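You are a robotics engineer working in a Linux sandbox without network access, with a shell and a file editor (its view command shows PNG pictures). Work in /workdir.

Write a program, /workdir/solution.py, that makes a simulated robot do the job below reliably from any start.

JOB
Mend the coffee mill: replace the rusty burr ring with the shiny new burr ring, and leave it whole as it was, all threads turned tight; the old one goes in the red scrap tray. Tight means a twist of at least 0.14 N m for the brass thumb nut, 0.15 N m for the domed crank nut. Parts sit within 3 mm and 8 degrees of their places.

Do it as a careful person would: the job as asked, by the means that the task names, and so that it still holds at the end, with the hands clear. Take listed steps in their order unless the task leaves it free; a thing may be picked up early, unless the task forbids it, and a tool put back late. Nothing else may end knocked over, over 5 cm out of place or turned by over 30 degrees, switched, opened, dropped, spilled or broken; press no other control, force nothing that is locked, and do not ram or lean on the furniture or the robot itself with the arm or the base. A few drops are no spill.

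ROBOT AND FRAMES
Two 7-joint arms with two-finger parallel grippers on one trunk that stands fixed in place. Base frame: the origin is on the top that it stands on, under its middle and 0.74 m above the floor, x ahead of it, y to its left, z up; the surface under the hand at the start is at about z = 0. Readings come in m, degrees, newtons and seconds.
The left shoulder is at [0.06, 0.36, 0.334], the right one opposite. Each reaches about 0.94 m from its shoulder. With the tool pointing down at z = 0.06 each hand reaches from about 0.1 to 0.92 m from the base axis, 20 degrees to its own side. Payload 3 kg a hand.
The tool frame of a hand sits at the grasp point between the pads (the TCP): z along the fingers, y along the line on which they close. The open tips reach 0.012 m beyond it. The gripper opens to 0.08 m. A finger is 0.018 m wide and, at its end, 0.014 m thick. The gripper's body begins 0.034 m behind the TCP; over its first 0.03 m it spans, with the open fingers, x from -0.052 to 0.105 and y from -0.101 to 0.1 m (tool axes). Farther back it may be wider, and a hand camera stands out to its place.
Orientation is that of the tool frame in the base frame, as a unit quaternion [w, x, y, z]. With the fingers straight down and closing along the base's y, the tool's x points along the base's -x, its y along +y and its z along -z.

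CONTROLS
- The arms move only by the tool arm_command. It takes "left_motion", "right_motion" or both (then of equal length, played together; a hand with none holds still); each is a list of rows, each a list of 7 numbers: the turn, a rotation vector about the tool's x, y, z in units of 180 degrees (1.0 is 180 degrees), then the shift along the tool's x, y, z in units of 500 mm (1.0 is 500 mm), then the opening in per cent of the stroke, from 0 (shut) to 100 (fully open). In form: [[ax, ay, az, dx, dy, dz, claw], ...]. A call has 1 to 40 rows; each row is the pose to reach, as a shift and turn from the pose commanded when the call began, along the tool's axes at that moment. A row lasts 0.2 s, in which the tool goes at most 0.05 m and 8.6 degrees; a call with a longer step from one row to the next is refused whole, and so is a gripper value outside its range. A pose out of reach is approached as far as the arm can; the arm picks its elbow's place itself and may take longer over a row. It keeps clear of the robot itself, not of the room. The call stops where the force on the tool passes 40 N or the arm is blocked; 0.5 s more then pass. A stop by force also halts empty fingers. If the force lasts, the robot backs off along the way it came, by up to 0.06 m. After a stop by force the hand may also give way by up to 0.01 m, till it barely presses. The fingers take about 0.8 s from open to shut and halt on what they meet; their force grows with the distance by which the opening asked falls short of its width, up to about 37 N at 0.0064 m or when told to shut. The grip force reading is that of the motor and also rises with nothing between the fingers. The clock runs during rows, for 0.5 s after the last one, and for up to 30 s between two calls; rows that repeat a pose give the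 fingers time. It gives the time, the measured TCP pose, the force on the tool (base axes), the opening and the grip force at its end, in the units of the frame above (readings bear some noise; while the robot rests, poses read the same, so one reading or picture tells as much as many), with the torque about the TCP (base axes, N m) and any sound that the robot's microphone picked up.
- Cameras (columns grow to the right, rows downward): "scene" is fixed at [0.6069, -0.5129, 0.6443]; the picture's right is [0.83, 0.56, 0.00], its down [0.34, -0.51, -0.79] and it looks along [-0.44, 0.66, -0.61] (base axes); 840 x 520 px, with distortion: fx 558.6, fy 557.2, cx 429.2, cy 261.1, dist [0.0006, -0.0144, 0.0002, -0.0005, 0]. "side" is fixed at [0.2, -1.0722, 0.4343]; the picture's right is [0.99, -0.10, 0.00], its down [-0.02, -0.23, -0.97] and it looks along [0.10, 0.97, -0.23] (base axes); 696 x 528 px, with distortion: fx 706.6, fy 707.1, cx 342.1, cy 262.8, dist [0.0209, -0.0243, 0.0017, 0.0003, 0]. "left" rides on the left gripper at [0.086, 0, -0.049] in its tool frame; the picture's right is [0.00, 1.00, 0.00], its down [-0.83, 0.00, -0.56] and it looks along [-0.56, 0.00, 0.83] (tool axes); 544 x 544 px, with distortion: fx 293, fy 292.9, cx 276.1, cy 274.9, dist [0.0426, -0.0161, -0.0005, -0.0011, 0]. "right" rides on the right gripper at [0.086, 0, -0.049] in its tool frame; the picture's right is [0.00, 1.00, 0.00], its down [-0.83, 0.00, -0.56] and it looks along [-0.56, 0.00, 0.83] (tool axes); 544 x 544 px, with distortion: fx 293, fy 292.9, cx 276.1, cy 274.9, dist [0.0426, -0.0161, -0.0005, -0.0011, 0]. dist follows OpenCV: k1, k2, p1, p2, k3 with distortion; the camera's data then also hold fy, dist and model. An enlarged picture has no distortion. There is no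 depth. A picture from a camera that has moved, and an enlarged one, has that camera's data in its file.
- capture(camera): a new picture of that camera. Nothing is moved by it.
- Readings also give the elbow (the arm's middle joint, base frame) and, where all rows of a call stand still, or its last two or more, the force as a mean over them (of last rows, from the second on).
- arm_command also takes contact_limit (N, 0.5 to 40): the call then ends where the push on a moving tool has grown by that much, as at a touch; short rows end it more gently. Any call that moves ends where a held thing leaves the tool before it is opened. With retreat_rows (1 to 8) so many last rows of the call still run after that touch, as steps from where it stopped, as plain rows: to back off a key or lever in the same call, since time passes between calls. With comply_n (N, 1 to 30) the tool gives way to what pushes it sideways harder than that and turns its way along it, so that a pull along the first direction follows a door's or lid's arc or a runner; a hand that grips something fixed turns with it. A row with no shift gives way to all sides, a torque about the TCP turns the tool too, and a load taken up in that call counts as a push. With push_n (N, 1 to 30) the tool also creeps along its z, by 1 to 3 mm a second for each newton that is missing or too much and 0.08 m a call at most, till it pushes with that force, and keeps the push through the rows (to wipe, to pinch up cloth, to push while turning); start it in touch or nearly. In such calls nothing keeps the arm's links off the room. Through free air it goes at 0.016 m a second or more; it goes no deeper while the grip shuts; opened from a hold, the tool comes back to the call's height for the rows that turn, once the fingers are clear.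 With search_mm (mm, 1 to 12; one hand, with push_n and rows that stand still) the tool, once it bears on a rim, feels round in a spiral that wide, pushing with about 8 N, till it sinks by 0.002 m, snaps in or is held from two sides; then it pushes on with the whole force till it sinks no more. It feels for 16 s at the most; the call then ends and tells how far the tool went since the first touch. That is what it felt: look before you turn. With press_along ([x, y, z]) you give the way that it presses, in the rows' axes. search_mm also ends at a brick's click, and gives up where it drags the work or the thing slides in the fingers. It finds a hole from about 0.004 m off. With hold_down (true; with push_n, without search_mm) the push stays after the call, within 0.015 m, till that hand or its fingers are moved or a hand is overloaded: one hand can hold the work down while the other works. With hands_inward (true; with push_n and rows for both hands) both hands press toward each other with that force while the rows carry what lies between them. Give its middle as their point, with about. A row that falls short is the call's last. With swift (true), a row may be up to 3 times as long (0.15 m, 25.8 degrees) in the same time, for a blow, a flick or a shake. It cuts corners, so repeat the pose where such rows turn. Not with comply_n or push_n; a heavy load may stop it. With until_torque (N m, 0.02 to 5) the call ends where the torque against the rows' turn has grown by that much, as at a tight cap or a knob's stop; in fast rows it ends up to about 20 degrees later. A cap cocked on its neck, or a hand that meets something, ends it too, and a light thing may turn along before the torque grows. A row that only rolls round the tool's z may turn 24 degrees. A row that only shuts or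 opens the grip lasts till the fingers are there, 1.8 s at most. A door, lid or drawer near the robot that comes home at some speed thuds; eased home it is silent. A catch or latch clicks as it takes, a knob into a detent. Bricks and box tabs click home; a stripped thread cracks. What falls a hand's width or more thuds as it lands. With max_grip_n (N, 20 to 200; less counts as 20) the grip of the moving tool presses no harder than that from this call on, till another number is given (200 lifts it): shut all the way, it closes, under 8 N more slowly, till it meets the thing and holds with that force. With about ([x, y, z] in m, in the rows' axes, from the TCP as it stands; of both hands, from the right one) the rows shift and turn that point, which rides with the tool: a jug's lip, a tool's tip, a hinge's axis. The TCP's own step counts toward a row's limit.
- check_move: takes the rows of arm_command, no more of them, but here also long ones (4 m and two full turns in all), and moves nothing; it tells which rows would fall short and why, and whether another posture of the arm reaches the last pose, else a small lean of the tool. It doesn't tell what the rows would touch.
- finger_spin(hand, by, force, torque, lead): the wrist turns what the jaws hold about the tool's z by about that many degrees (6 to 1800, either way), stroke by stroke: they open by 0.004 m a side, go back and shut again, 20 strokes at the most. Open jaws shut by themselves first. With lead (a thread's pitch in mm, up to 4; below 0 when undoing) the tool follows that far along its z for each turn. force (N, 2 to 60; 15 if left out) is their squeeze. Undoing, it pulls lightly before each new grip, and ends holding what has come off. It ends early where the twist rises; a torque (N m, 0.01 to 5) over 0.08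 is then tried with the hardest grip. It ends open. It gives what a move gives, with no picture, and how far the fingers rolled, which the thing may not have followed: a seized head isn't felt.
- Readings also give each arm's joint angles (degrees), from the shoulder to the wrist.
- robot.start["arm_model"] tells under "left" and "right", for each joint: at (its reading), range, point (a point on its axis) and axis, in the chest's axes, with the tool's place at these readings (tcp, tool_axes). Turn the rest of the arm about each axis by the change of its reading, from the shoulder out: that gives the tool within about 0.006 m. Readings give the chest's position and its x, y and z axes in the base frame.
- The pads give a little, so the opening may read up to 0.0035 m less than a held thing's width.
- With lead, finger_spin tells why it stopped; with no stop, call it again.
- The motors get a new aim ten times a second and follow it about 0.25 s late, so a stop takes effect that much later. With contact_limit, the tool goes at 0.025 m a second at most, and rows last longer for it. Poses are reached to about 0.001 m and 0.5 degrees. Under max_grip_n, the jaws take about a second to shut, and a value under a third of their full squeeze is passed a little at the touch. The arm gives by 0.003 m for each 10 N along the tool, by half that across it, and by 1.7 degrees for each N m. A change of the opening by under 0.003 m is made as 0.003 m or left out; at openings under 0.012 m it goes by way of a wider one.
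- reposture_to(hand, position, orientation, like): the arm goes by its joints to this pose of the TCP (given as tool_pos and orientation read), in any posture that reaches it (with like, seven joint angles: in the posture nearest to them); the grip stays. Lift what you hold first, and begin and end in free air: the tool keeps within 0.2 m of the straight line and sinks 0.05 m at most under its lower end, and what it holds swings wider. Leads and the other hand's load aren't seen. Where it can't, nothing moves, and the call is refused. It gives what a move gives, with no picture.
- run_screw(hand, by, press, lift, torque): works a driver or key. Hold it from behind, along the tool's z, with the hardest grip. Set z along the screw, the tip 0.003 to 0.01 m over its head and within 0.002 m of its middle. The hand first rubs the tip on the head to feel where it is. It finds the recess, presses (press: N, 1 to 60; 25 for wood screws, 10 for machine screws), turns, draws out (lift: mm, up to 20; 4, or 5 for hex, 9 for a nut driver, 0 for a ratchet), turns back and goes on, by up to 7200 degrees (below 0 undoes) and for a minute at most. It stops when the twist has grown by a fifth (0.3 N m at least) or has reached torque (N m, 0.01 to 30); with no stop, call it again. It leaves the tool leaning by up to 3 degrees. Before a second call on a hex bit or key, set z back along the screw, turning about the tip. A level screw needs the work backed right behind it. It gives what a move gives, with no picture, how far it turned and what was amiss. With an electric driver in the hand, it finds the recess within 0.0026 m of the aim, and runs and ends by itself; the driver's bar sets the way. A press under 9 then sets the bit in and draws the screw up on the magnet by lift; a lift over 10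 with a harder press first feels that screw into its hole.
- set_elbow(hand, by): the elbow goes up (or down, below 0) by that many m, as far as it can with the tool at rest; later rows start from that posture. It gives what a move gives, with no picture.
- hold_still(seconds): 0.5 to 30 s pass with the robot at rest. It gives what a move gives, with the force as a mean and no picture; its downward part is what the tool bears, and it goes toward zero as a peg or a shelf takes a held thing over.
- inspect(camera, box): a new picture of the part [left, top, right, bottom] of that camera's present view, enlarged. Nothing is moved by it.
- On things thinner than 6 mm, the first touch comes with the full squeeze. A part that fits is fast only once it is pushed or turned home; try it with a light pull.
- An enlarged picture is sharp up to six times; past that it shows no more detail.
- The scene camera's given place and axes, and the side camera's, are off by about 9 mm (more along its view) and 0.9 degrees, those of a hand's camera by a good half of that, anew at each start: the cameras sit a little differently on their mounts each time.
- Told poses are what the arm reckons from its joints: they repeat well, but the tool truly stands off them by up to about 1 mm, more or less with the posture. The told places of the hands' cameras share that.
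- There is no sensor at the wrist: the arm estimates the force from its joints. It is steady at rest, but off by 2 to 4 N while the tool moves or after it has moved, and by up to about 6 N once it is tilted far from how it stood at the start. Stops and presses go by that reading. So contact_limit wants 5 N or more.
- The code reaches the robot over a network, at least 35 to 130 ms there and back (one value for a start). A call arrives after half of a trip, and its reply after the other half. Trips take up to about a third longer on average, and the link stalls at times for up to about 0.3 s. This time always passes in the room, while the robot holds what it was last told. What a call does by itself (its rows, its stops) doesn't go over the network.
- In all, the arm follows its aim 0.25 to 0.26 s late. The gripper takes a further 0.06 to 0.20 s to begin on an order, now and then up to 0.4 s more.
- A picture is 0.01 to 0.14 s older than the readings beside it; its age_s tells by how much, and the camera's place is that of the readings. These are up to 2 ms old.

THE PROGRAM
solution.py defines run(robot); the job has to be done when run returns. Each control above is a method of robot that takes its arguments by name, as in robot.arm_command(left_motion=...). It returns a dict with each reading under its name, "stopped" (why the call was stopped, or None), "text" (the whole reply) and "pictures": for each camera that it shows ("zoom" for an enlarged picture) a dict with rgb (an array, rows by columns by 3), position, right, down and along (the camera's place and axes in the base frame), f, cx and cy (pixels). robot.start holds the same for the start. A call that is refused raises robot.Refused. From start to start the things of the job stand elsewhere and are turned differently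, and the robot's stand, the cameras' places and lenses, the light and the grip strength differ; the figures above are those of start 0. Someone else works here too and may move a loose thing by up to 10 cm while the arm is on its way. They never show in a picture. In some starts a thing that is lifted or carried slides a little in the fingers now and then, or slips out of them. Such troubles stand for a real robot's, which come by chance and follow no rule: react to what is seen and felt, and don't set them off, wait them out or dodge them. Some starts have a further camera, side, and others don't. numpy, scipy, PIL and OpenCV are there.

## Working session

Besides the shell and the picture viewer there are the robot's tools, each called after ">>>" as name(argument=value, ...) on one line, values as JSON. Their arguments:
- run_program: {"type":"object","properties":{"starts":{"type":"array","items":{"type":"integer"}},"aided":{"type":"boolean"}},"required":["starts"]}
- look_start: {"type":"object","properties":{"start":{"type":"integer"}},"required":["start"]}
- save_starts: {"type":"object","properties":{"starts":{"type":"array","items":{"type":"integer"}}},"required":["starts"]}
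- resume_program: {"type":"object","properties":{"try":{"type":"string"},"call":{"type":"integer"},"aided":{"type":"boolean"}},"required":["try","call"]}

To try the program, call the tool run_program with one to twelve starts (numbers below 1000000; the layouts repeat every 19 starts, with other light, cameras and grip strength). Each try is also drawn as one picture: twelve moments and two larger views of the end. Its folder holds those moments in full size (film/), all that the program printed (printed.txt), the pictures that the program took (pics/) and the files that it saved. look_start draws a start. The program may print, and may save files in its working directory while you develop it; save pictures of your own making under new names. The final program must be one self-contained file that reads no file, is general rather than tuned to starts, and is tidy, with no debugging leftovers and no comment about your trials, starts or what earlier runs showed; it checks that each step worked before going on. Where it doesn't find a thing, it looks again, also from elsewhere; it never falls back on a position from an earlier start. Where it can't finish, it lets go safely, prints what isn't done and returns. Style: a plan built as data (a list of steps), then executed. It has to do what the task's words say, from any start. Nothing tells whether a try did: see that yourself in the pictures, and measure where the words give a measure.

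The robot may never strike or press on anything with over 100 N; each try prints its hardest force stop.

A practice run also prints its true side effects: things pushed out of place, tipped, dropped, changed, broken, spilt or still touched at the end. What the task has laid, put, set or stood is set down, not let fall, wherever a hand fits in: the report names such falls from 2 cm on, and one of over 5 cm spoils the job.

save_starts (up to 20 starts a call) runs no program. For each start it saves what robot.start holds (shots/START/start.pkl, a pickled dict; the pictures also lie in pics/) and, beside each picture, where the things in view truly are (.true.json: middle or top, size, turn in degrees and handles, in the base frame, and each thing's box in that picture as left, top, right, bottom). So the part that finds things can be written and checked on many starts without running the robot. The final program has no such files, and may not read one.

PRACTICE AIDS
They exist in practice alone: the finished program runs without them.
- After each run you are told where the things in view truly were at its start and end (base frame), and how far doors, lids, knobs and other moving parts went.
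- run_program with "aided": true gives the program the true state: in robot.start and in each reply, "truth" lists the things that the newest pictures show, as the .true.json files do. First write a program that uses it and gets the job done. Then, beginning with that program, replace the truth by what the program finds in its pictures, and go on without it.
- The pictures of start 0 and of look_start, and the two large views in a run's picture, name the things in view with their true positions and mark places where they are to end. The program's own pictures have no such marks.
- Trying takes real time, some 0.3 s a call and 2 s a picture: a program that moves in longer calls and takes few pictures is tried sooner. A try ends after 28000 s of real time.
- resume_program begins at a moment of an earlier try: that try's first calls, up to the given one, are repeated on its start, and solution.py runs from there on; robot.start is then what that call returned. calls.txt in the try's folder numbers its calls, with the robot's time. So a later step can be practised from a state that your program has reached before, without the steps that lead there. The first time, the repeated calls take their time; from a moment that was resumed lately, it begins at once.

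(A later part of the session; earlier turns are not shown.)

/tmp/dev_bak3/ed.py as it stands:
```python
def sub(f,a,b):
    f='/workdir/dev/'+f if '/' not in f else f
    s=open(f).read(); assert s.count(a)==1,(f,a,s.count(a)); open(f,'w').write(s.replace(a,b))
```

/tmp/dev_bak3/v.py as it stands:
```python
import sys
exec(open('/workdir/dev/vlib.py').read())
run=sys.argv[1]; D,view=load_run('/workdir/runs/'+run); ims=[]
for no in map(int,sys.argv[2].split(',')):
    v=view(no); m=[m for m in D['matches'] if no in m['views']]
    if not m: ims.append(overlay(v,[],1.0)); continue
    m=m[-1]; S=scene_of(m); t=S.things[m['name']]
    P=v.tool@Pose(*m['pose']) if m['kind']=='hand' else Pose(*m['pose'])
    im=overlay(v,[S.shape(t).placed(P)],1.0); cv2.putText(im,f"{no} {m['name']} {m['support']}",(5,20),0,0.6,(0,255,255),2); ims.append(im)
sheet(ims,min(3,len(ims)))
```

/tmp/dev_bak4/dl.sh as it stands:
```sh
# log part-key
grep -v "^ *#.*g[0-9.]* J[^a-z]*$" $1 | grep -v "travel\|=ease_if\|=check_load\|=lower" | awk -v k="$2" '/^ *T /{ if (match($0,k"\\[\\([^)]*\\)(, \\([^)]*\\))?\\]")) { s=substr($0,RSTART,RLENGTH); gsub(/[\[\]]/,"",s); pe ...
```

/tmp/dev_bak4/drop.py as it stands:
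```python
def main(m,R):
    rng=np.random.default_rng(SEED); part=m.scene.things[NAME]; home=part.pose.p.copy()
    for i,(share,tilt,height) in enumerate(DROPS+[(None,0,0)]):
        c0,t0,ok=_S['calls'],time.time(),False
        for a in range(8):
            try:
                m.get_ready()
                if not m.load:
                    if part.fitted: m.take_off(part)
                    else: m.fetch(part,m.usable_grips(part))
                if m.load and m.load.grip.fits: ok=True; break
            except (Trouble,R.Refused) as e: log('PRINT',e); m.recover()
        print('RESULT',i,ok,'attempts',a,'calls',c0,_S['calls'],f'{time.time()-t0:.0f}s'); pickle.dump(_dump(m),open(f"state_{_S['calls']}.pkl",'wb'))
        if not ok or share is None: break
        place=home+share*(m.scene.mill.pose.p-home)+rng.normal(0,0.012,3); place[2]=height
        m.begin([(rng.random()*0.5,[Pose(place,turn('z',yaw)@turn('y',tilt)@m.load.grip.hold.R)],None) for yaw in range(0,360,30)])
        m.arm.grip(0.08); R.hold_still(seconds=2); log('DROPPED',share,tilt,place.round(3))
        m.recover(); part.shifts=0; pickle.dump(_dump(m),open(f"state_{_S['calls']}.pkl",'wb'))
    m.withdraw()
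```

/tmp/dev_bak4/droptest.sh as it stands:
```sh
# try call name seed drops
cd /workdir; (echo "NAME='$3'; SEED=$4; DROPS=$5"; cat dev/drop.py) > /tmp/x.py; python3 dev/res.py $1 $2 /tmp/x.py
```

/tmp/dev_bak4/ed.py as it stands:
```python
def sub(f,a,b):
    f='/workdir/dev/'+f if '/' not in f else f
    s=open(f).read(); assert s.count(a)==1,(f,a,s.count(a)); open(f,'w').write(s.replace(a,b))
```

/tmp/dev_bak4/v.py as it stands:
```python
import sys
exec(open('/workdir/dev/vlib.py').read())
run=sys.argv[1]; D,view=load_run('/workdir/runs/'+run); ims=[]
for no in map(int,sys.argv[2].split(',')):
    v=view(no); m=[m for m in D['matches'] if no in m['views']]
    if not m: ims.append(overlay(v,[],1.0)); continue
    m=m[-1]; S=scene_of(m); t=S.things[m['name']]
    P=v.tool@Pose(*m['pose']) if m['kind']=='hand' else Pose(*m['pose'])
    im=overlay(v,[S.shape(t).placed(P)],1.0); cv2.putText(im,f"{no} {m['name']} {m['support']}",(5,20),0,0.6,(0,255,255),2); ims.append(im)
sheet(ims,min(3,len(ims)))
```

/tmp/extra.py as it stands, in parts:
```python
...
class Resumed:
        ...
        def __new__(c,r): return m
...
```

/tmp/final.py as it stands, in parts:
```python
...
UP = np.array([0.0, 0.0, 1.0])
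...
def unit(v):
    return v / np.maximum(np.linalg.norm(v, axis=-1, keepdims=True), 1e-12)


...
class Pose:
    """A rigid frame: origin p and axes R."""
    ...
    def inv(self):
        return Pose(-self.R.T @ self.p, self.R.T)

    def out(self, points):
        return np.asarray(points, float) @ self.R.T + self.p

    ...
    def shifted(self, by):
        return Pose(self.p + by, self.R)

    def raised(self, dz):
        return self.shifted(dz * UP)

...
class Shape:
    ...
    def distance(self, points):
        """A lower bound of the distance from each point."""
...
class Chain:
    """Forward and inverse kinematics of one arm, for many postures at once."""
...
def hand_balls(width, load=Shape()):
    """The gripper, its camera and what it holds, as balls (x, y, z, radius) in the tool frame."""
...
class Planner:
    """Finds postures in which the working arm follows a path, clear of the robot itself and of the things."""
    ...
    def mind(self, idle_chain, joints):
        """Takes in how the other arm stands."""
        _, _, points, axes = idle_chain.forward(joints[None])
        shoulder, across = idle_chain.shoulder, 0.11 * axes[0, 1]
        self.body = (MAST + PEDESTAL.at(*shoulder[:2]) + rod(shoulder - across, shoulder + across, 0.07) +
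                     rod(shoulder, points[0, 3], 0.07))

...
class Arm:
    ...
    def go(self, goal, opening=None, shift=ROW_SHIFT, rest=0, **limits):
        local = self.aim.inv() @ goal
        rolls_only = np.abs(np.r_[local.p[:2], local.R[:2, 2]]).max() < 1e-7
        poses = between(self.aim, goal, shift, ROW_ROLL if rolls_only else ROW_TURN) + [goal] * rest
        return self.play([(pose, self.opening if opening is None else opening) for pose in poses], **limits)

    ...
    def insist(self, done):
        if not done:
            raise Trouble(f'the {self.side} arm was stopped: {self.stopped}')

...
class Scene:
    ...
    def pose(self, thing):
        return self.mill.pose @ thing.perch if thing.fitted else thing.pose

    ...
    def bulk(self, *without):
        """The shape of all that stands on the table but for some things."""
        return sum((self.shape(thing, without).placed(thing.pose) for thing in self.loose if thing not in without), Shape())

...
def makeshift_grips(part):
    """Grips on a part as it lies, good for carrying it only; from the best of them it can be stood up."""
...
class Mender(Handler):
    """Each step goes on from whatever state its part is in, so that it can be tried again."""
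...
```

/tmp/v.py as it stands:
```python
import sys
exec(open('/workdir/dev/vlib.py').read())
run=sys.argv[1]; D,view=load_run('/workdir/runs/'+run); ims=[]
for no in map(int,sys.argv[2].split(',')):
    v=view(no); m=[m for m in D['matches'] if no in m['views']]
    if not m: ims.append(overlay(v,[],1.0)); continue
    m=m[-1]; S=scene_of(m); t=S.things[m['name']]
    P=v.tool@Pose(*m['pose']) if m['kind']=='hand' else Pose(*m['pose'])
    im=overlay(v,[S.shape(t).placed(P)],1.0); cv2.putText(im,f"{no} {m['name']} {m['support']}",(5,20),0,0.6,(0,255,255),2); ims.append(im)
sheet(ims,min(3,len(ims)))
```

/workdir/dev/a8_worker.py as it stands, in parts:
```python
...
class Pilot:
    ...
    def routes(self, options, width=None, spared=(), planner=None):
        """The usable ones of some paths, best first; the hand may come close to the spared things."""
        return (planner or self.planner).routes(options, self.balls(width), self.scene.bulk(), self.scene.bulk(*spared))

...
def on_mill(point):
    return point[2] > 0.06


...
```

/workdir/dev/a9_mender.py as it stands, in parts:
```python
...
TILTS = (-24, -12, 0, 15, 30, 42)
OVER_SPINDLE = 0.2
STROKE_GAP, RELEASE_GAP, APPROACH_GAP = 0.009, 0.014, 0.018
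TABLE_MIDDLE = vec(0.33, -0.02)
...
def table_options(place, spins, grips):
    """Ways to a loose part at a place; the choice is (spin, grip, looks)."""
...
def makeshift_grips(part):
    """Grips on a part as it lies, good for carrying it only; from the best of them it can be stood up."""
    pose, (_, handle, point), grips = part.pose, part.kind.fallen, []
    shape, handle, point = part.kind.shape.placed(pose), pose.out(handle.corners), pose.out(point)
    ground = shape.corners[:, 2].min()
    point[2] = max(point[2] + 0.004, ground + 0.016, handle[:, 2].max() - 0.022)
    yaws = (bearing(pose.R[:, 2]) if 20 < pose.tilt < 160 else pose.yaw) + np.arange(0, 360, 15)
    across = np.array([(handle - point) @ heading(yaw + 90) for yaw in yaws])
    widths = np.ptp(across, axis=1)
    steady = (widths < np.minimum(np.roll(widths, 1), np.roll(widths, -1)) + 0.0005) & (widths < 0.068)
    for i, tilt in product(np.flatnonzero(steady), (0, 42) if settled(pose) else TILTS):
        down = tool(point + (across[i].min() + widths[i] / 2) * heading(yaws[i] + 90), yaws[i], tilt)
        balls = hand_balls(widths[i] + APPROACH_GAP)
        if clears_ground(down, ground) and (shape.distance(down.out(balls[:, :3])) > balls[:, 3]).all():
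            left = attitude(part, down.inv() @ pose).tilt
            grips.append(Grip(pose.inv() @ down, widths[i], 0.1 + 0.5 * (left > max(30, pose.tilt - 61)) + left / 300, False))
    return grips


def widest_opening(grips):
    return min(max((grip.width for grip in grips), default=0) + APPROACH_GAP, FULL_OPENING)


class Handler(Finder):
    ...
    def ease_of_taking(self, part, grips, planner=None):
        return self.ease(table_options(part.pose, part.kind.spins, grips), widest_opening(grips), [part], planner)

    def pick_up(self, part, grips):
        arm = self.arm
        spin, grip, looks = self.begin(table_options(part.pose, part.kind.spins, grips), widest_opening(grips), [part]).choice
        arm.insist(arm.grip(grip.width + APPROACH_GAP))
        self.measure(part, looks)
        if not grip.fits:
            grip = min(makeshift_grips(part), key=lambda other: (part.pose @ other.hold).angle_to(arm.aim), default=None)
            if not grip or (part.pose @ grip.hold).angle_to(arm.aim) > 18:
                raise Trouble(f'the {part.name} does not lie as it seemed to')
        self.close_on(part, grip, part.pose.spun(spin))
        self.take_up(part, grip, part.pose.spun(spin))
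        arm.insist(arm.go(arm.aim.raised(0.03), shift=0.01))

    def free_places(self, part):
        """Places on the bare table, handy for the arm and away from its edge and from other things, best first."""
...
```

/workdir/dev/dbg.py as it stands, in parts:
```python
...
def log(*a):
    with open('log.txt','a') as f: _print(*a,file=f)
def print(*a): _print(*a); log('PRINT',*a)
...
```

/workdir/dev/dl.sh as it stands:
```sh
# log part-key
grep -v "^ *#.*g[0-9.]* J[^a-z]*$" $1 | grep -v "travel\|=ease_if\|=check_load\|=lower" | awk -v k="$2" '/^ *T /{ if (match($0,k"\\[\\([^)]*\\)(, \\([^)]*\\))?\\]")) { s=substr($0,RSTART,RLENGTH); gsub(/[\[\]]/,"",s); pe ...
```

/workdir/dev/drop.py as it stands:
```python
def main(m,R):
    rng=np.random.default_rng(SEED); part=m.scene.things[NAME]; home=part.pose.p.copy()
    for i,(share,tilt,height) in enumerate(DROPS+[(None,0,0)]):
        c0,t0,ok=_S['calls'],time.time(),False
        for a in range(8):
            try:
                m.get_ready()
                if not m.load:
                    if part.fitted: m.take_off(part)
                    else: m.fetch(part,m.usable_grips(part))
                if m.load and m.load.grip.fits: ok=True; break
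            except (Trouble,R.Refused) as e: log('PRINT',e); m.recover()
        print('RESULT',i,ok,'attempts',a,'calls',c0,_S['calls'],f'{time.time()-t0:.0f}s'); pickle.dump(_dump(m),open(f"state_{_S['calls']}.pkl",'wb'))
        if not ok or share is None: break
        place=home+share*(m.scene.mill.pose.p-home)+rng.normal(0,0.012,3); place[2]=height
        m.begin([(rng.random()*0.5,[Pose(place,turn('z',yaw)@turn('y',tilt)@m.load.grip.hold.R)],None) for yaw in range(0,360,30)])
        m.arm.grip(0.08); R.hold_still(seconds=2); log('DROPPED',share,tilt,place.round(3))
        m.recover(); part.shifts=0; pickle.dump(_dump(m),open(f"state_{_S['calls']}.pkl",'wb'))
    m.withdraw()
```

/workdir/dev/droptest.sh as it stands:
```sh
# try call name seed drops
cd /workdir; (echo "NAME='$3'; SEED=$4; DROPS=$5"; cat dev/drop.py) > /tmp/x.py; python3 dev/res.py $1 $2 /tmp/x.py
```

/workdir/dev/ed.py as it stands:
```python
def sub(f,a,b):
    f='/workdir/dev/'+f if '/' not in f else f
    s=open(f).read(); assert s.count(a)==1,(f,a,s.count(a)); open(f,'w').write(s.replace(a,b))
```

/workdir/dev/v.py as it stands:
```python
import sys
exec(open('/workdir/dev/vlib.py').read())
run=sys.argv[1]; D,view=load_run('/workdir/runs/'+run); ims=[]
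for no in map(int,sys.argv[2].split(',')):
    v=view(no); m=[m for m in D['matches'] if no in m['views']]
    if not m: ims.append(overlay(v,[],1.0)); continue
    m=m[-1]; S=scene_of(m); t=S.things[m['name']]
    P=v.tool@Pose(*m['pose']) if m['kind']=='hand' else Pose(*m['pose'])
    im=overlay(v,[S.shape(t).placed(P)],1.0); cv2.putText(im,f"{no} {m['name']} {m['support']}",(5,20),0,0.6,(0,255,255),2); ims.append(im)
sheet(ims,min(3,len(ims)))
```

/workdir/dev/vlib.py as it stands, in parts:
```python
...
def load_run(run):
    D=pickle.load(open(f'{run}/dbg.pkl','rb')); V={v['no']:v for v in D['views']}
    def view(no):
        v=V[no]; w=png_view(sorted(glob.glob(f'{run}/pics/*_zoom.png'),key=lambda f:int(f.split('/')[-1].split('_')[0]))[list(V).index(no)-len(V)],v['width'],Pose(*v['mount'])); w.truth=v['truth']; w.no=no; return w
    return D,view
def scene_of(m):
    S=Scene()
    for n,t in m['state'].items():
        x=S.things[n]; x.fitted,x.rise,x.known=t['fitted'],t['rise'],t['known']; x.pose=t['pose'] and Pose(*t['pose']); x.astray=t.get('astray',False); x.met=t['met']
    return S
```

```bash
cd /workdir; python3 - <<'E'
import glob,re
seen=set()
for f in sorted(glob.glob('runs/0[34]*/log.txt')):
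    L=open(f).read().split('\n'); step=''; prev=-99
    for i,l in enumerate(L):
        if l.startswith('STEP'): step=l
        if ('left the tool' in l or 'not held as it was' in l):
            if i-prev>6:
                p=[re.search(r'p\[[^\]]*\]',x).group(0) for x in L[max(0,i-8):i+1] if x.lstrip().startswith('#')][-1:]
                key={'thumb':'thumb','domed':'dome','crank':'crank','hopper':'hopper','new':'new','rusty':'rusty'}; k=[v for a,v in key.items() if a in step][:1]
                T=[re.search(k[0]+r'\[[^\]]*\]',x).group(0) for x in L[i:i+60] if k and x.lstrip().startswith('T ') and k[0]+'[' in x][:3]
                print(f.split('/')[1],' '.join(step.split()[1:4]),p,T[-1][:90] if T else '')
            prev=i
E
```

```text
030_start9 refit crank call ['p[0.3967, -0.032, 0.1932]'] crank[([0.459, -0.063, 0.011]
031_start7  ['p[0.4212, 0.1674, 0.1179]'] 
031_start7  ['p[0.4245, 0.1631, 0.1178]'] 
031_start7  ['p[0.4254, 0.1627, 0.1177]'] 
043_start49 refit first thumb ['p[0.2913, 0.0401, 0.0436]'] thumb[([0.277, 0.031, 0.011]
043_start50 refit second thumb ['p[0.1491, 0.2531, 0.1126]'] thumb[([0.181, 0.141, 0.103]
043_start60 lay_aside second thumb ['p[0.2113, 0.1893, 0.168]'] thumb[([0.16, 0.052, 0.008]
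043_start60 refit new burr ['p[0.2676, -0.0053, 0.084]'] new[([0.264, -0.003, 0.071]
043_start60 refit hopper call ['p[0.4852, -0.3325, 0.115]'] hopper[([0.423, -0.347, 0.028]
043_start67 refit new burr ['p[0.2003, -0.0297, 0.2474]'] new[([0.194, -0.027, 0.041]
045_start53 lay_aside first thumb ['p[0.3038, 0.0518, 0.0311]'] thumb[([0.304, 0.051, 0.008]
045_start60 refit new burr ['p[0.2815, -0.08, 0.0457]'] new[([0.282, -0.08, 0.011]
045_start67 lay_aside hopper call ['p[0.4847, -0.3679, 0.0724]'] hopper[([0.485, -0.368, 0.028]
046_start5 refit crank call ['p[0.4493, -0.3393, 0.0836]'] crank[([0.463, -0.339, 0.079]
046_start50 refit crank call ['p[0.38, 0.2698, 0.2374]'] crank[([0.383, 0.252, 0.049]
046_start6 refit second thumb ['p[0.2272, 0.2165, 0.114]'] thumb[([0.309, 0.132, 0.103]
046_start60 lay_aside first thumb ['p[0.1598, 0.0524, 0.0309]'] thumb[([0.16, 0.052, 0.008]
046_start60 refit new burr ['p[0.2672, -0.005, 0.0621]'] new[([0.262, -0.001, 0.071]
046_start60 refit crank call ['p[0.5671, -0.4669, 0.429]'] crank[([0.665, -0.569, -0.731]
047_start71 refit second thumb ['p[0.1115, 0.0409, 0.1137]'] thumb[([0.192, -0.038, 0.103]
047_start71 refit crank call ['p[0.4403, -0.258, 0.2277]'] crank[([0.519, -0.169, 0.048]
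```

```bash
cd /workdir; cat > /tmp/t1.py <<'E'
import os
os.environ['OMP_NUM_THREADS']='1'
exec(open('/workdir/dev/vlib.py').read())
D,view=load_run('/workdir/runs/051_start68')
ST=pickle.load(open('/workdir/runs/051_start68/state_23.pkl','rb'))
m=[m for m in D['matches'] if m['kind']=='locate'][-1]
F=Mender.__new__(Mender); F.scene=S=scene_of(m); F.load=None
ch=Chain(ST['model'],'right'); F.planner=Planner(ch); F.planner.mind(Chain(ST['model'],'left'),np.radians([-140,25,0,50,0,95,0]))
t=S.things[m['name']]; t.pose=Pose(*m['pose']); t.known=True
print((S.mill.pose.inv()@t.pose).p)
G=makeshift_grips(t)
for dz in (0,0.003):
  for gap in (0.018,0.009):
    res=[]
    for g in G:
        d=(t.pose@g.hold).raised(dz); B=hand_balls(g.width+gap); dist=S.bulk(t).distance(d.out(B[:,:3]))-B[:,3]
        res.append((round(dist.min()*1000,1),round(d.tilt),round(d.yaw),B[dist.argmin()].round(3).tolist()))
    print(dz,gap,sorted(res,reverse=True)[:4])
E
python3 /tmp/t1.py; python3 dev/v.py 051_start68 115,117
```

```text
[0.05413382 0.02889478 0.09076613]
0 0.018 [(np.float64(1.7), 138, 20, [0.0, -0.027, 0.002, 0.01]), (np.float64(1.6), 150, 20, [0.0, 0.027, 0.002, 0.01]), (np.float64(1.5), 156, -160, [0.0, -0.027, 0.002, 0.01]), (np.float64(0.5), 138, 35, [0.0, 0.027, 0.002, 0.01])]
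0 0.009 [(np.float64(0.4), 138, 20, [0.0, 0.022, 0.002, 0.01]), (np.float64(0.3), 138, 140, [0.0, 0.023, 0.002, 0.01]), (np.float64(0.3), 138, 125, [0.0, 0.023, 0.002, 0.01]), (np.float64(0.3), 138, 110, [0.0, 0.023, 0.002, 0.01])]
0.003 0.018 [(np.float64(3.3), 138, 125, [0.0, 0.027, 0.002, 0.01]), (np.float64(3.3), 138, 110, [0.0, 0.027, 0.002, 0.01]), (np.float64(3.0), 150, 125, [0.0, 0.027, 0.002, 0.01]), (np.float64(3.0), 150, 110, [0.0, 0.027, 0.002, 0.01])]
0.003 0.009 [(np.float64(3.3), 138, 125, [0.0, 0.023, 0.002, 0.01]), (np.float64(3.3), 138, 110, [0.0, 0.023, 0.002, 0.01]), (np.float64(3.3), 138, 20, [0.0, 0.022, 0.002, 0.01]), (np.float64(3.1), 150, 20, [0.0, 0.022, 0.002, 0.01])]
```

View /tmp/m.png

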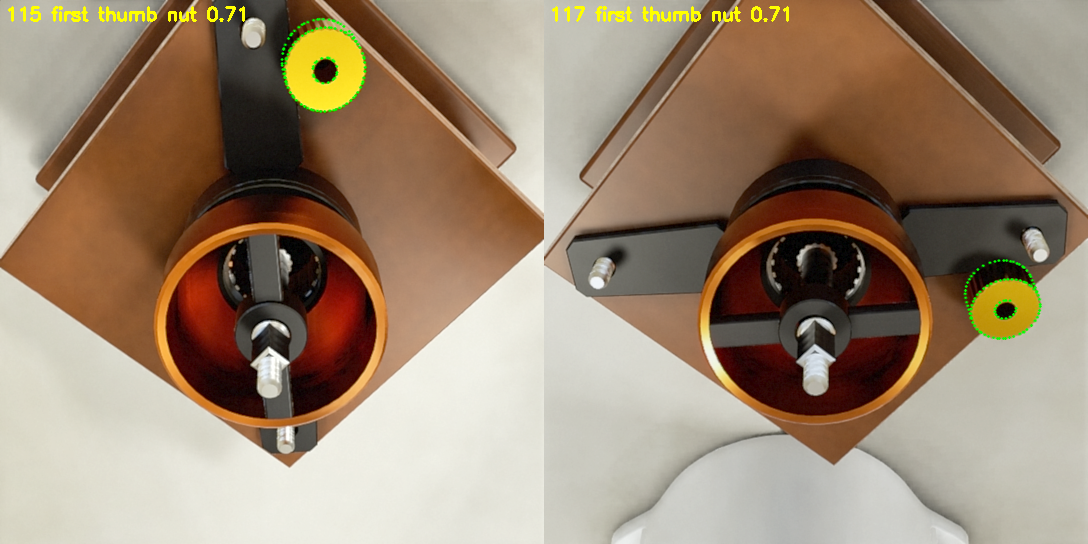

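```bash
cd /workdir; python3 - <<'E'
exec(open('/workdir/dev/ed.py').read())
sub('a9_mender.py',"    point[2] = max(point[2] + 0.004, ground + 0.016, handle[:, 2].max() - 0.022)\n","    point[2] = max(point[2] + 0.004, ground + 0.016, handle[:, 2].max() - 0.022) + 0.005 * on_mill(point)\n")
E
cat >> /tmp/t1.py <<'E'
t0=time.time(); print(F.ease_of_taking(t,G),time.time()-t0)
r=F.routes(table_options(t.pose,t.kind.spins,G),widest_opening(G),[t]); print([(round(x.merit,2),round(x.path[-2].tilt),round(x.path[-2].yaw)) for x in r[:5]])
E
python3 /tmp/t1.py
```

```text
[0.05413382 0.02889478 0.09076613]
0 0.018 [(np.float64(5.3), 138, 110, [0.0, 0.027, 0.002, 0.01]), (np.float64(5.0), 150, 110, [0.0, 0.027, 0.002, 0.01]), (np.float64(4.9), 156, -55, [0.0, -0.027, 0.002, 0.01]), (np.float64(4.9), 156, -70, [0.0, -0.027, 0.002, 0.01])]
0 0.009 [(np.float64(5.3), 138, 125, [0.0, 0.023, 0.002, 0.01]), (np.float64(5.0), 150, 125, [0.0, 0.023, 0.002, 0.01]), (np.float64(4.9), 156, -55, [0.0, -0.023, 0.002, 0.01]), (np.float64(4.1), 138, 110, [0.0, 0.023, 0.002, 0.01])]
0.003 0.018 [(np.float64(6.7), 138, 110, [0.0, 0.027, 0.002, 0.01]), (np.float64(6.3), 150, 110, [0.0, 0.027, 0.002, 0.01]), (np.float64(6.1), 156, -70, [0.0, -0.027, 0.002, 0.01]), (np.float64(5.9), 165, 110, [0.0, 0.027, 0.002, 0.01])]
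0.003 0.009 [(np.float64(7.9), 156, -55, [0.0, -0.023, 0.002, 0.01]), (np.float64(7.8), 150, 125, [0.0, 0.023, 0.002, 0.01]), (np.float64(7.4), 138, 125, [0.0, 0.023, 0.002, 0.01]), (np.float64(4.9), 138, 110, [0.0, 0.023, 0.002, 0.01])]
0.9726286831441635 0.623171329498291
[(np.float64(0.97), 168, -70), (np.float64(0.92), 156, -70), (np.float64(0.87), 138, 110), (np.float64(0.85), 156, -55), (np.float64(0.82), 150, 125)]
```

```bash
cd /workdir; wc -l runs/051_start68/calls.txt; sed -n '310,316p' runs/051_start68/calls.txt | cut -c1-100; grep -n "hold_still" runs/051_start68/calls.txt | cut -c1-80; grep -B3 -A4 DROPPED runs/051_start68/log.txt | tail -8 | cut -c1-100; ls runs/051_start68/state*
```

```text
447 runs/051_start68/calls.txt
310 630.6 s inspect
311 630.6 s inspect
312 631.7 s hold_still
313 631.8 s capture
314 631.8 s capture
315 634.5 s reposture_to
316 635.2 s arm_command
312:312 631.7 s hold_still
335:335 656.0 s hold_still
389:389 739.0 s hold_still
421:421 788.0 s hold_still
    #106 t785.4 Rarm1 p[0.2509, 0.2873, 0.2595] F[1.3, -1.7, 0.6] Tz0.09 w0.0797 g0.1 J[75, 28, 3, 8
        T hopper[([0.271, 0.344, 0.118], -86.0, 0)] thumb[([0.256, 0.285, 0.099], -83.0, 4), ([0.294
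    #107 t788.0 Rhol0 p[0.2509, 0.2873, 0.2595] F[1.4, -1.8, 0.5] Tz0.08 w0.0797 g0.0 J[75, 28, 3, 8
DROPPED 0.75 15 [0.251 0.286 0.26 ]
  recover  
    #108 t789.5 Rarm1 p[0.2509, 0.2873, 0.2594] F[1.3, -1.7, 0.6] Tz0.08 w0.0 g29.3 J[75, 28, 3, 89,
    #109 t791.3 Rarm6 p[0.2507, 0.287, 0.2793] F[0.9, -0.7, 0.7] Tz-0.09 w0.0 g28.4 J[75, 28, 3, 88,
  find first thumb nut 
runs/051_start68/state_100.pkl
runs/051_start68/state_109.pkl
runs/051_start68/state_133.pkl
runs/051_start68/state_14.pkl
runs/051_start68/state_23.pkl
runs/051_start68/state_68.pkl
runs/051_start68/state_78.pkl
```

```bash
cd /workdir; sed -i 's/home=part.pose.p.copy()/home=m.free_places(part)[0]/' dev/drop.py; bash dev/droptest.sh 051_start68 109 'first thumb nut' 6 '[(0.0,40,0.1),(1.0,10,0.24),(0.2,0,0.26),(0.95,25,0.2),(0.0,70,0.15)]'
```

```text
2054 solution.py
```

>>> resume_program(try="051_start68", call=423, aided=true)

```text
start 68: the program ran to its end; ended at 1681 s after 613 calls; force stops 0; side effects: none; picture: runs/052_start68/film.png
truly, at the start (base frame, m): coffee mill box middle [0.271, 0.345, 0.087], turned -133.0 degrees; grounds drawer middle [0.26, 0.356, 0.031], turned -133.0 degrees; shiny new burr ring middle [0.381, 0.139, 0.011], turned 0.0 degrees; copper hopper middle [0.271, 0.345, 0.118], turned -88.0 degrees; mill crank middle [0.244, 0.316, 0.166], turned -133.0 degrees; brass thumb nut middle [0.274, 0.277, 0.103], turned -133.0 degrees; brass thumb nut middle [0.269, 0.413, 0.103], turned -133.0 degrees; domed crank nut middle [0.271, 0.345, 0.171], turned -133.0 degrees; rusty burr ring middle [0.271, 0.345, 0.093], turned -133.0 degrees; scrap top [0.168, 0.023, 0.004], turned -121.0 degrees; leaflet middle [0.562, 0.236, 0.133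], turned -94.0 degrees
truly, at the end (base frame, m): coffee mill box middle [0.271, 0.344, 0.087], turned -131.0 degrees; shiny new burr ring middle [0.27, 0.344, 0.093], turned -131.0 degrees; copper hopper middle [0.27, 0.347, 0.154], turned -84.0 degrees; mill crank middle [0.519, -0.309, 0.019], turned 60.0 degrees; brass thumb nut middle [0.352, 0.075, 0.008], turned -136.0 degrees; brass thumb nut middle [0.294, 0.031, 0.008], turned 166.0 degrees; domed crank nut middle [0.328, -0.021, 0.01], turned 117.0 degrees; rusty burr ring middle [0.167, 0.02, 0.015], turned -121.0 degrees; scrap top [0.168, 0.023, 0.004], turned -121.0 degrees; leaflet middle [0.562, 0.236, 0.133], turned -94.0 degrees; red scrap tray middle [0.168, 0.023, 0.011], turned -121.0 degrees
RESULT 0 True attempts 0 calls 0 56 85s
RESULT 1 True attempts 0 calls 86 172 121s
RESULT 2 True attempts 0 calls 181 298 163s
RESULT 3 True attempts 0 calls 307 329 32s
RESULT 4 True attempts 2 calls 339 498 210s
RESULT 5 True attempts 0 calls 508 596 95s
```

```bash
cd /workdir; bash dev/dl.sh runs/052_start68/log.txt thumb | cut -c1-150 | grep -v "=guesses\|ease_of\|^  find\|^  hunt\|^  park" | head -130; grep -n "hopper\[" runs/052_start68/log.txt | sed -E 's/^([0-9]+).*(hopper\[[^]]*\][^]]*\]).*/\1 \2/' | head -20
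```

```text
      T thumb(0.256, 0.285, 0.099, -83.0, 4), (0.294, 0.031, 0.008, 166.0, 0)
  =locate first thumb nut at [0.27  0.344 0.11 ] (0.2565,0.2846,0.0905|4.1,3.7) mid [0.256  0.2844 0.0984] ([6, 8], (0.71)) 9s
  shift first thumb nut 
  pick_up first thumb nut 
  =best_match first thumb nut (0.2565,0.2845,0.0919|3.0,3.7) ([14, 16], 0.71) was (0.2565,0.2846,0.0905|4.1,3.7)
      T thumb(0.352, 0.077, 0.008, -117.0, 0), (0.294, 0.031, 0.008, 166.0, 0)
  =locate first thumb nut at [0.352 0.077 0.   ] (0.3522,0.0770,0.0000|0.0,0.0) mid [0.3522 0.077  0.008 ] ([40, 42], (0.75)) 8s
  pick_up first thumb nut 
  =best_match first thumb nut (0.3525,0.0776,0.0000|0.0,0.0) ([48, 50], 0.6) was (0.3522,0.0770,0.0000|0.0,0.0)
      T thumb(0.353, 0.076, 0.038, -117.0, 0), (0.294, 0.031, 0.008, 166.0, 0)
PRINT RESULT 0 True attempts 0 calls 0 56 85s
DROPPED 0.0 40 [0.365 0.097 0.1  ]
  recover  
      T thumb(0.356, 0.065, 0.008, 179.0, 180), (0.294, 0.031, 0.008, 166.0, 0)
  =best_match domed nut (0.3262,-0.0219,0.0000|90.2,0.0) ([71], 0.54) was (0.3276,-0.0205,0.0000|90.2,0.0)
  =best_match second thumb nut (0.2924,0.0374,0.0000|119.9,0.0) ([76], 0.15) was (0.2916,0.0403,0.0000|119.9,0.0)
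  =best_match second thumb nut (0.2929,0.0300,0.0000|0.0,0.0) ([86], 0.96) was (0.2916,0.0403,0.0000|119.9,0.0)
  =locate first thumb nut at [0.365 0.101 0.   ] (0.3556,0.0645,0.0157|-174.1,178.7) mid [0.3555 0.0647 0.0077] ([92, 94], (0.69)) 7s
  shift first thumb nut 
  pick_up first thumb nut 
  =best_match first thumb nut (0.3553,0.0648,0.0157|-171.8,178.7) ([100], 0.86) was (0.3556,0.0645,0.0157|-174.1,178.7)
      T thumb(0.355, 0.07, 0.011, -147.0, 90), (0.294, 0.031, 0.008, 166.0, 0)
  =locate first thumb nut at [0.352 0.076 0.   ] (0.3586,0.0631,0.0109|177.5,89.4) mid [0.3544 0.0699 0.0109] ([124, 126], (0.75)) 7s
  shift first thumb nut 
  pick_up first thumb nut 
  =best_match first thumb nut (0.3587,0.0631,0.0109|178.5,89.4) ([132], 0.74) was (0.3586,0.0631,0.0109|177.5,89.4)
      T thumb(0.354, 0.071, 0.008, -136.0, 0), (0.294, 0.031, 0.008, 166.0, 0)
  =locate first thumb nut at [0.352 0.076 0.   ] (0.3537,0.0708,0.0000|0.0,0.0) mid [0.3537 0.0708 0.008 ] ([156, 158], (0.74)) 8s
  pick_up first thumb nut 
  =best_match first thumb nut (0.3542,0.0715,0.0000|0.0,0.0) ([164, 166], 0.68) was (0.3537,0.0708,0.0000|0.0,0.0)
      T thumb(0.354, 0.07, 0.038, -136.0, 0), (0.294, 0.031, 0.008, 166.0, 0)
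PRINT RESULT 1 True attempts 0 calls 86 172 121s
DROPPED 1.0 10 [0.275 0.337 0.24 ]
  recover  
      T thumb(0.428, 0.039, 0.008, 18.0, 180), (0.294, 0.031, 0.008, 166.0, 0)
  =locate first thumb nut at [0.27  0.344 0.11 ] (0.2672,0.4093,0.1015|59.7,85.2) mid [0.2728 0.415  0.1022] ([187, 189], (0.31)) 7s
  =locate first thumb nut at [0.275 0.338 0.   ] (0.2113,0.3072,0.0118|49.6,95.8) mid [0.2063 0.301  0.011 ] ([195, 197], (0.01)) 3s
  =locate first thumb nut at [0.428 0.036 0.   ] (0.4281,0.0389,0.0156|179.6,179.7) mid [0.428  0.0389 0.0076] ([218, 220], (0.63)) 6s
  shift first thumb nut 
  pick_up first thumb nut 
  =best_match first thumb nut (0.4289,0.0388,0.0156|179.7,179.7) ([226], 0.83) was (0.4281,0.0389,0.0156|179.6,179.7)
      T thumb(0.353, 0.068, 0.011, 32.0, 90), (0.294, 0.031, 0.008, 166.0, 0)
  =locate first thumb nut at [0.352 0.076 0.   ] (0.3570,0.0614,0.0107|-145.4,90.0) mid [0.3528 0.0681 0.0107] ([250, 252], (0.77)) 7s
  shift first thumb nut 
  pick_up first thumb nut 
  =best_match first thumb nut (0.3569,0.0614,0.0107|-144.6,90.0) ([258], 0.76) was (0.3570,0.0614,0.0107|-145.4,90.0)
      T thumb(0.356, 0.071, 0.008, 92.0, 0), (0.294, 0.031, 0.008, 166.0, 0)
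  =locate first thumb nut at [0.352 0.076 0.   ] (0.3556,0.0711,0.0000|-1.6,0.0) mid [0.3556 0.0711 0.008 ] ([282, 284], (0.73)) 7s
  pick_up first thumb nut 
  =best_match first thumb nut (0.3560,0.0716,0.0000|-1.6,0.0) ([290, 292], 0.68) was (0.3556,0.0711,0.0000|-1.6,0.0)
      T thumb(0.356, 0.07, 0.038, 92.0, 0), (0.294, 0.031, 0.008, 166.0, 0)
PRINT RESULT 2 True attempts 0 calls 181 298 163s
DROPPED 0.2 0 [0.35  0.134 0.26 ]
  recover  
      T thumb(0.35, 0.133, 0.008, -147.0, 0), (0.294, 0.031, 0.008, 166.0, 0)
  =locate first thumb nut at [0.35  0.134 0.   ] (0.3501,0.1334,0.0000|1.3,0.0) mid [0.3501 0.1334 0.008 ] ([313, 315], (0.71)) 7s
  pick_up first thumb nut 
  =best_match first thumb nut (0.3506,0.1341,0.0000|1.3,0.0) ([321, 323], 0.7) was (0.3501,0.1334,0.0000|1.3,0.0)
      T thumb(0.35, 0.134, 0.039, -146.0, 0), (0.294, 0.031, 0.008, 166.0, 0)
PRINT RESULT 3 True attempts 0 calls 307 329 32s
DROPPED 0.95 25 [0.273 0.335 0.2  ]
  recover  
      T thumb(0.28, 0.306, 0.103, -117.0, 180), (0.294, 0.031, 0.008, 166.0, 0)
  =locate first thumb nut at [0.27  0.344 0.11 ] (0.2797,0.3054,0.1117|-173.7,178.0) mid [0.2794 0.3055 0.1037] ([345, 347], (0.69)) 8s
  shift first thumb nut 
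  pick_up first thumb nut 
  =best_match first thumb nut (0.2790,0.3071,0.1117|-176.3,178.0) ([353], 0.61) was (0.2797,0.3054,0.1117|-173.7,178.0)
  recover  
  shift first thumb nut 
  pick_up first thumb nut 
      T thumb(0.28, 0.306, 0.103, -118.0, 180), (0.294, 0.031, 0.008, 166.0, 0)
  =best_match first thumb nut (0.2788,0.3074,0.1117|178.4,178.0) ([365], 0.63) was (0.2790,0.3071,0.1117|-176.3,178.0)
      T thumb(0.352, 0.06, 0.008, -135.0, 180), (0.294, 0.031, 0.008, 166.0, 0)
  =locate first thumb nut at [0.352 0.076 0.   ] (0.3519,0.0608,0.0154|-176.1,179.7) mid [0.3519 0.0608 0.0074] ([389, 391], (0.71)) 8s
  shift first thumb nut 
  pick_up first thumb nut 
  =best_match first thumb nut (0.3508,0.0589,0.0154|-179.1,179.7) ([397], 0.66) was (0.3519,0.0608,0.0154|-176.1,179.7)
      T thumb(0.352, 0.081, 0.011, 0.0, 90), (0.294, 0.031, 0.008, 166.0, 0)
  =locate first thumb nut at [0.352 0.076 0.   ] (0.3520,0.0896,0.0106|-3.1,89.9) mid [0.3519 0.0816 0.0106] ([421, 423], (0.84)) 7s
  shift first thumb nut 
  pick_up first thumb nut 
      T thumb(0.284, 0.067, 0.011, -23.0, 90), (0.294, 0.031, 0.008, 166.0, 0)
  =best_match first thumb nut (0.3515,0.0900,0.0108|5.5,90.1) ([429, 431], 0.0) was (0.3520,0.0896,0.0106|-3.1,89.9)
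  =best_match first thumb nut (0.3444,0.0900,0.0106|1.5,89.9) ([429, 431], 0.0) was (0.3520,0.0896,0.0106|-3.1,89.9)
  =locate first thumb nut at [0.352 0.082 0.011] (0.3536,0.0803,0.0000|0.0,0.0) mid [0.3536 0.0803 0.008 ] ([429, 431], (0.0)) 3s
PRINT the first thumb nut is not where it was
  recover  
  =best_match domed nut (0.3264,-0.0218,0.0000|90.2,0.0) ([439], 0.53) was (0.3262,-0.0219,0.0000|90.2,0.0)
  =best_match second thumb nut (0.2932,0.0297,0.0000|0.0,0.0) ([444], 0.96) was (0.2929,0.0300,0.0000|0.0,0.0)
  =locate first thumb nut at [0.352 0.082 0.   ] (0.2869,0.0739,0.0106|-89.8,89.6) mid [0.2838 0.0665 0.0107] ([450, 452], (0.74)) 8s
  shift first thumb nut 
  pick_up first thumb nut 
  =best_match first thumb nut (0.2875,0.0773,0.0106|-91.2,89.6) ([458], 0.83) was (0.2869,0.0739,0.0106|-89.8,89.6)
      T thumb(0.352, 0.081, 0.008, 43.0, 0), (0.294, 0.031, 0.008, 166.0, 0)
  =locate first thumb nut at [0.352 0.077 0.   ] (0.3514,0.0810,0.0000|0.0,0.0) mid [0.3514 0.081  0.008 ] ([482, 484], (0.77)) 8s
  pick_up first thumb nut 
  =best_match first thumb nut (0.3518,0.0817,0.0000|0.0,0.0) ([490, 492], 0.76) was (0.3514,0.0810,0.0000|0.0,0.0)
      T thumb(0.352, 0.081, 0.038, 43.0, 0), (0.294, 0.031, 0.008, 166.0, 0)
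PRINT RESULT 4 True attempts 2 calls 339 498 210s
DROPPED 0.0 70 [0.346 0.08  0.15 ]
  recover  
      T thumb(0.345, 0.131, 0.008, -126.0, 180), (0.294, 0.031, 0.008, 166.0, 0)
  =locate first thumb nut at [0.346 0.075 0.   ] (0.3449,0.1319,0.0158|179.4,178.9) mid [0.3449 0.1317 0.0078] ([514, 516], (0.68)) 7s
  shift first thumb nut 
  pick_up first thumb nut 
  =best_match first thumb nut (0.3448,0.1339,0.0158|175.8,178.9) ([522], 0.64) was (0.3449,0.1319,0.0158|179.4,178.9)
      T thumb(0.352, 0.081, 0.011, 180.0, 90), (0.294, 0.031, 0.008, 166.0, 0)
  =locate first thumb nut at [0.352 0.076 0.   ] (0.3517,0.0896,0.0115|85.2,90.4) mid [0.3516 0.0816 0.0114] ([546, 548], (0.8)) 6s
  shift first thumb nut 
  pick_up first thumb nut 
  =best_match first thumb nut (0.3520,0.0898,0.0125|171.8,90.5) ([554, 556], 0.8) was (0.3517,0.0896,0.0115|85.2,90.4)
      T thumb(0.352, 0.085, 0.008, 135.0, 0), (0.294, 0.031, 0.008, 166.0, 0)
  =locate first thumb nut at [0.352 0.076 0.   ] (0.3513,0.0848,0.0000|1.0,0.0) mid [0.3513 0.0848 0.008 ] ([580, 582], (0.7)) 7s
  pick_up first thumb nut 
  =best_match first thumb nut (0.3518,0.0854,0.0000|1.0,0.0) ([588, 590], 0.69) was (0.3513,0.0848,0.0000|1.0,0.0)
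      T thumb(0.351, 0.085, 0.037, 135.0, 0), (0.294, 0.031, 0.008, 166.0, 0)
PRINT RESULT 5 True attempts 0 calls 508 596 95s
      T thumb(0.352, 0.075, 0.008, -136.0, 0), (0.294, 0.031, 0.008, 166.0, 0)
  =best_match first thumb nut (0.3513,0.0766,0.0000|90.2,0.0) ([608], 0.87) was (0.3517,0.0765,0.0000|90.2,0.0)
END 1680.5 610
5 hopper[([0.271, 0.344, 0.118], -86.0, 0)]
455 hopper[([0.271, 0.345, 0.118], -86.0, 0)]
503 hopper[([0.27, 0.345, 0.118], -86.0, 0)]
506 hopper[([0.271, 0.344, 0.134], -85.0, 3)]
510 hopper[([0.269, 0.347, 0.154], -84.0, 16)]
512 hopper[([0.27, 0.347, 0.154], -84.0, 17)]
```

```bash
cd /workdir; python3 - <<'E'
exec(open('/workdir/dev/ed.py').read())
sub('a9_mender.py',"""        arm.insist(arm.go(arm.aim.raised(0.03), shift=0.01))

    def free_places""","""        outward = (arm.aim.p - self.scene.mill.pose.p) * [1, 1, 0]
        if 0.03 < np.linalg.norm(outward) < CLEAR_OF_CUP:
            arm.insist(arm.go(arm.aim.shifted(CLEAR_OF_CUP * unit(outward) - outward + 0.003 * UP), shift=0.003))
        arm.insist(arm.go(arm.aim.raised(0.03), shift=0.01))

    def free_places""")
sub('a9_mender.py',"OVER_SPINDLE = 0.2\n","OVER_SPINDLE, CLEAR_OF_CUP = 0.2, 0.047\n")
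E
bash dev/droptest.sh 047_start68 468 'domed nut' 7 '[(0.1,20,0.26),(0.3,60,0.2),(0.0,70,0.1),(1.0,10,0.26),(0.2,0,0.26),(0.9,25,0.24)]'
```

```text
2057 solution.py
```

>>> resume_program(try="047_start68", call=468, aided=true)

```text
start 68: the program ran to its end; ended at 2174 s after 633 calls; force stops 0; side effects: none; picture: runs/053_start68/film.png
truly, at the start (base frame, m): coffee mill box middle [0.271, 0.345, 0.087], turned -133.0 degrees; grounds drawer middle [0.26, 0.356, 0.031], turned -133.0 degrees; shiny new burr ring middle [0.381, 0.139, 0.011], turned 0.0 degrees; copper hopper middle [0.271, 0.345, 0.118], turned -88.0 degrees; mill crank middle [0.244, 0.316, 0.166], turned -133.0 degrees; brass thumb nut middle [0.274, 0.277, 0.103], turned -133.0 degrees; brass thumb nut middle [0.269, 0.413, 0.103], turned -133.0 degrees; domed crank nut middle [0.271, 0.345, 0.171], turned -133.0 degrees; rusty burr ring middle [0.271, 0.345, 0.093], turned -133.0 degrees; scrap top [0.168, 0.023, 0.004], turned -121.0 degrees; leaflet middle [0.562, 0.236, 0.133], turned -94.0 degrees
truly, at the end (base frame, m): coffee mill box middle [0.271, 0.344, 0.087], turned -130.0 degrees; grounds drawer middle [0.259, 0.354, 0.031], turned -130.0 degrees; shiny new burr ring middle [0.27, 0.344, 0.093], turned -130.0 degrees; copper hopper middle [0.271, 0.344, 0.118], turned -85.0 degrees; mill crank middle [0.244, 0.312, 0.164], turned -130.0 degrees; brass thumb nut middle [0.276, 0.276, 0.103], turned 157.0 degrees; brass thumb nut middle [0.265, 0.412, 0.103], turned 154.0 degrees; domed crank nut middle [0.235, 0.374, 0.1], turned 122.0 degrees; rusty burr ring middle [0.167, 0.02, 0.015], turned -121.0 degrees; scrap top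 [0.168, 0.023, 0.004], turned -121.0 degrees; leaflet middle [0.562, 0.236, 0.133], turned -94.0 degrees
RESULT 0 True attempts 0 calls 0 14 11s
RESULT 1 True attempts 4 calls 23 522 970s
RESULT 2 True attempts 0 calls 532 554 37s
RESULT 3 True attempts 0 calls 575 597 39s
RESULT 4 False attempts 7 calls 606 630 71s
```

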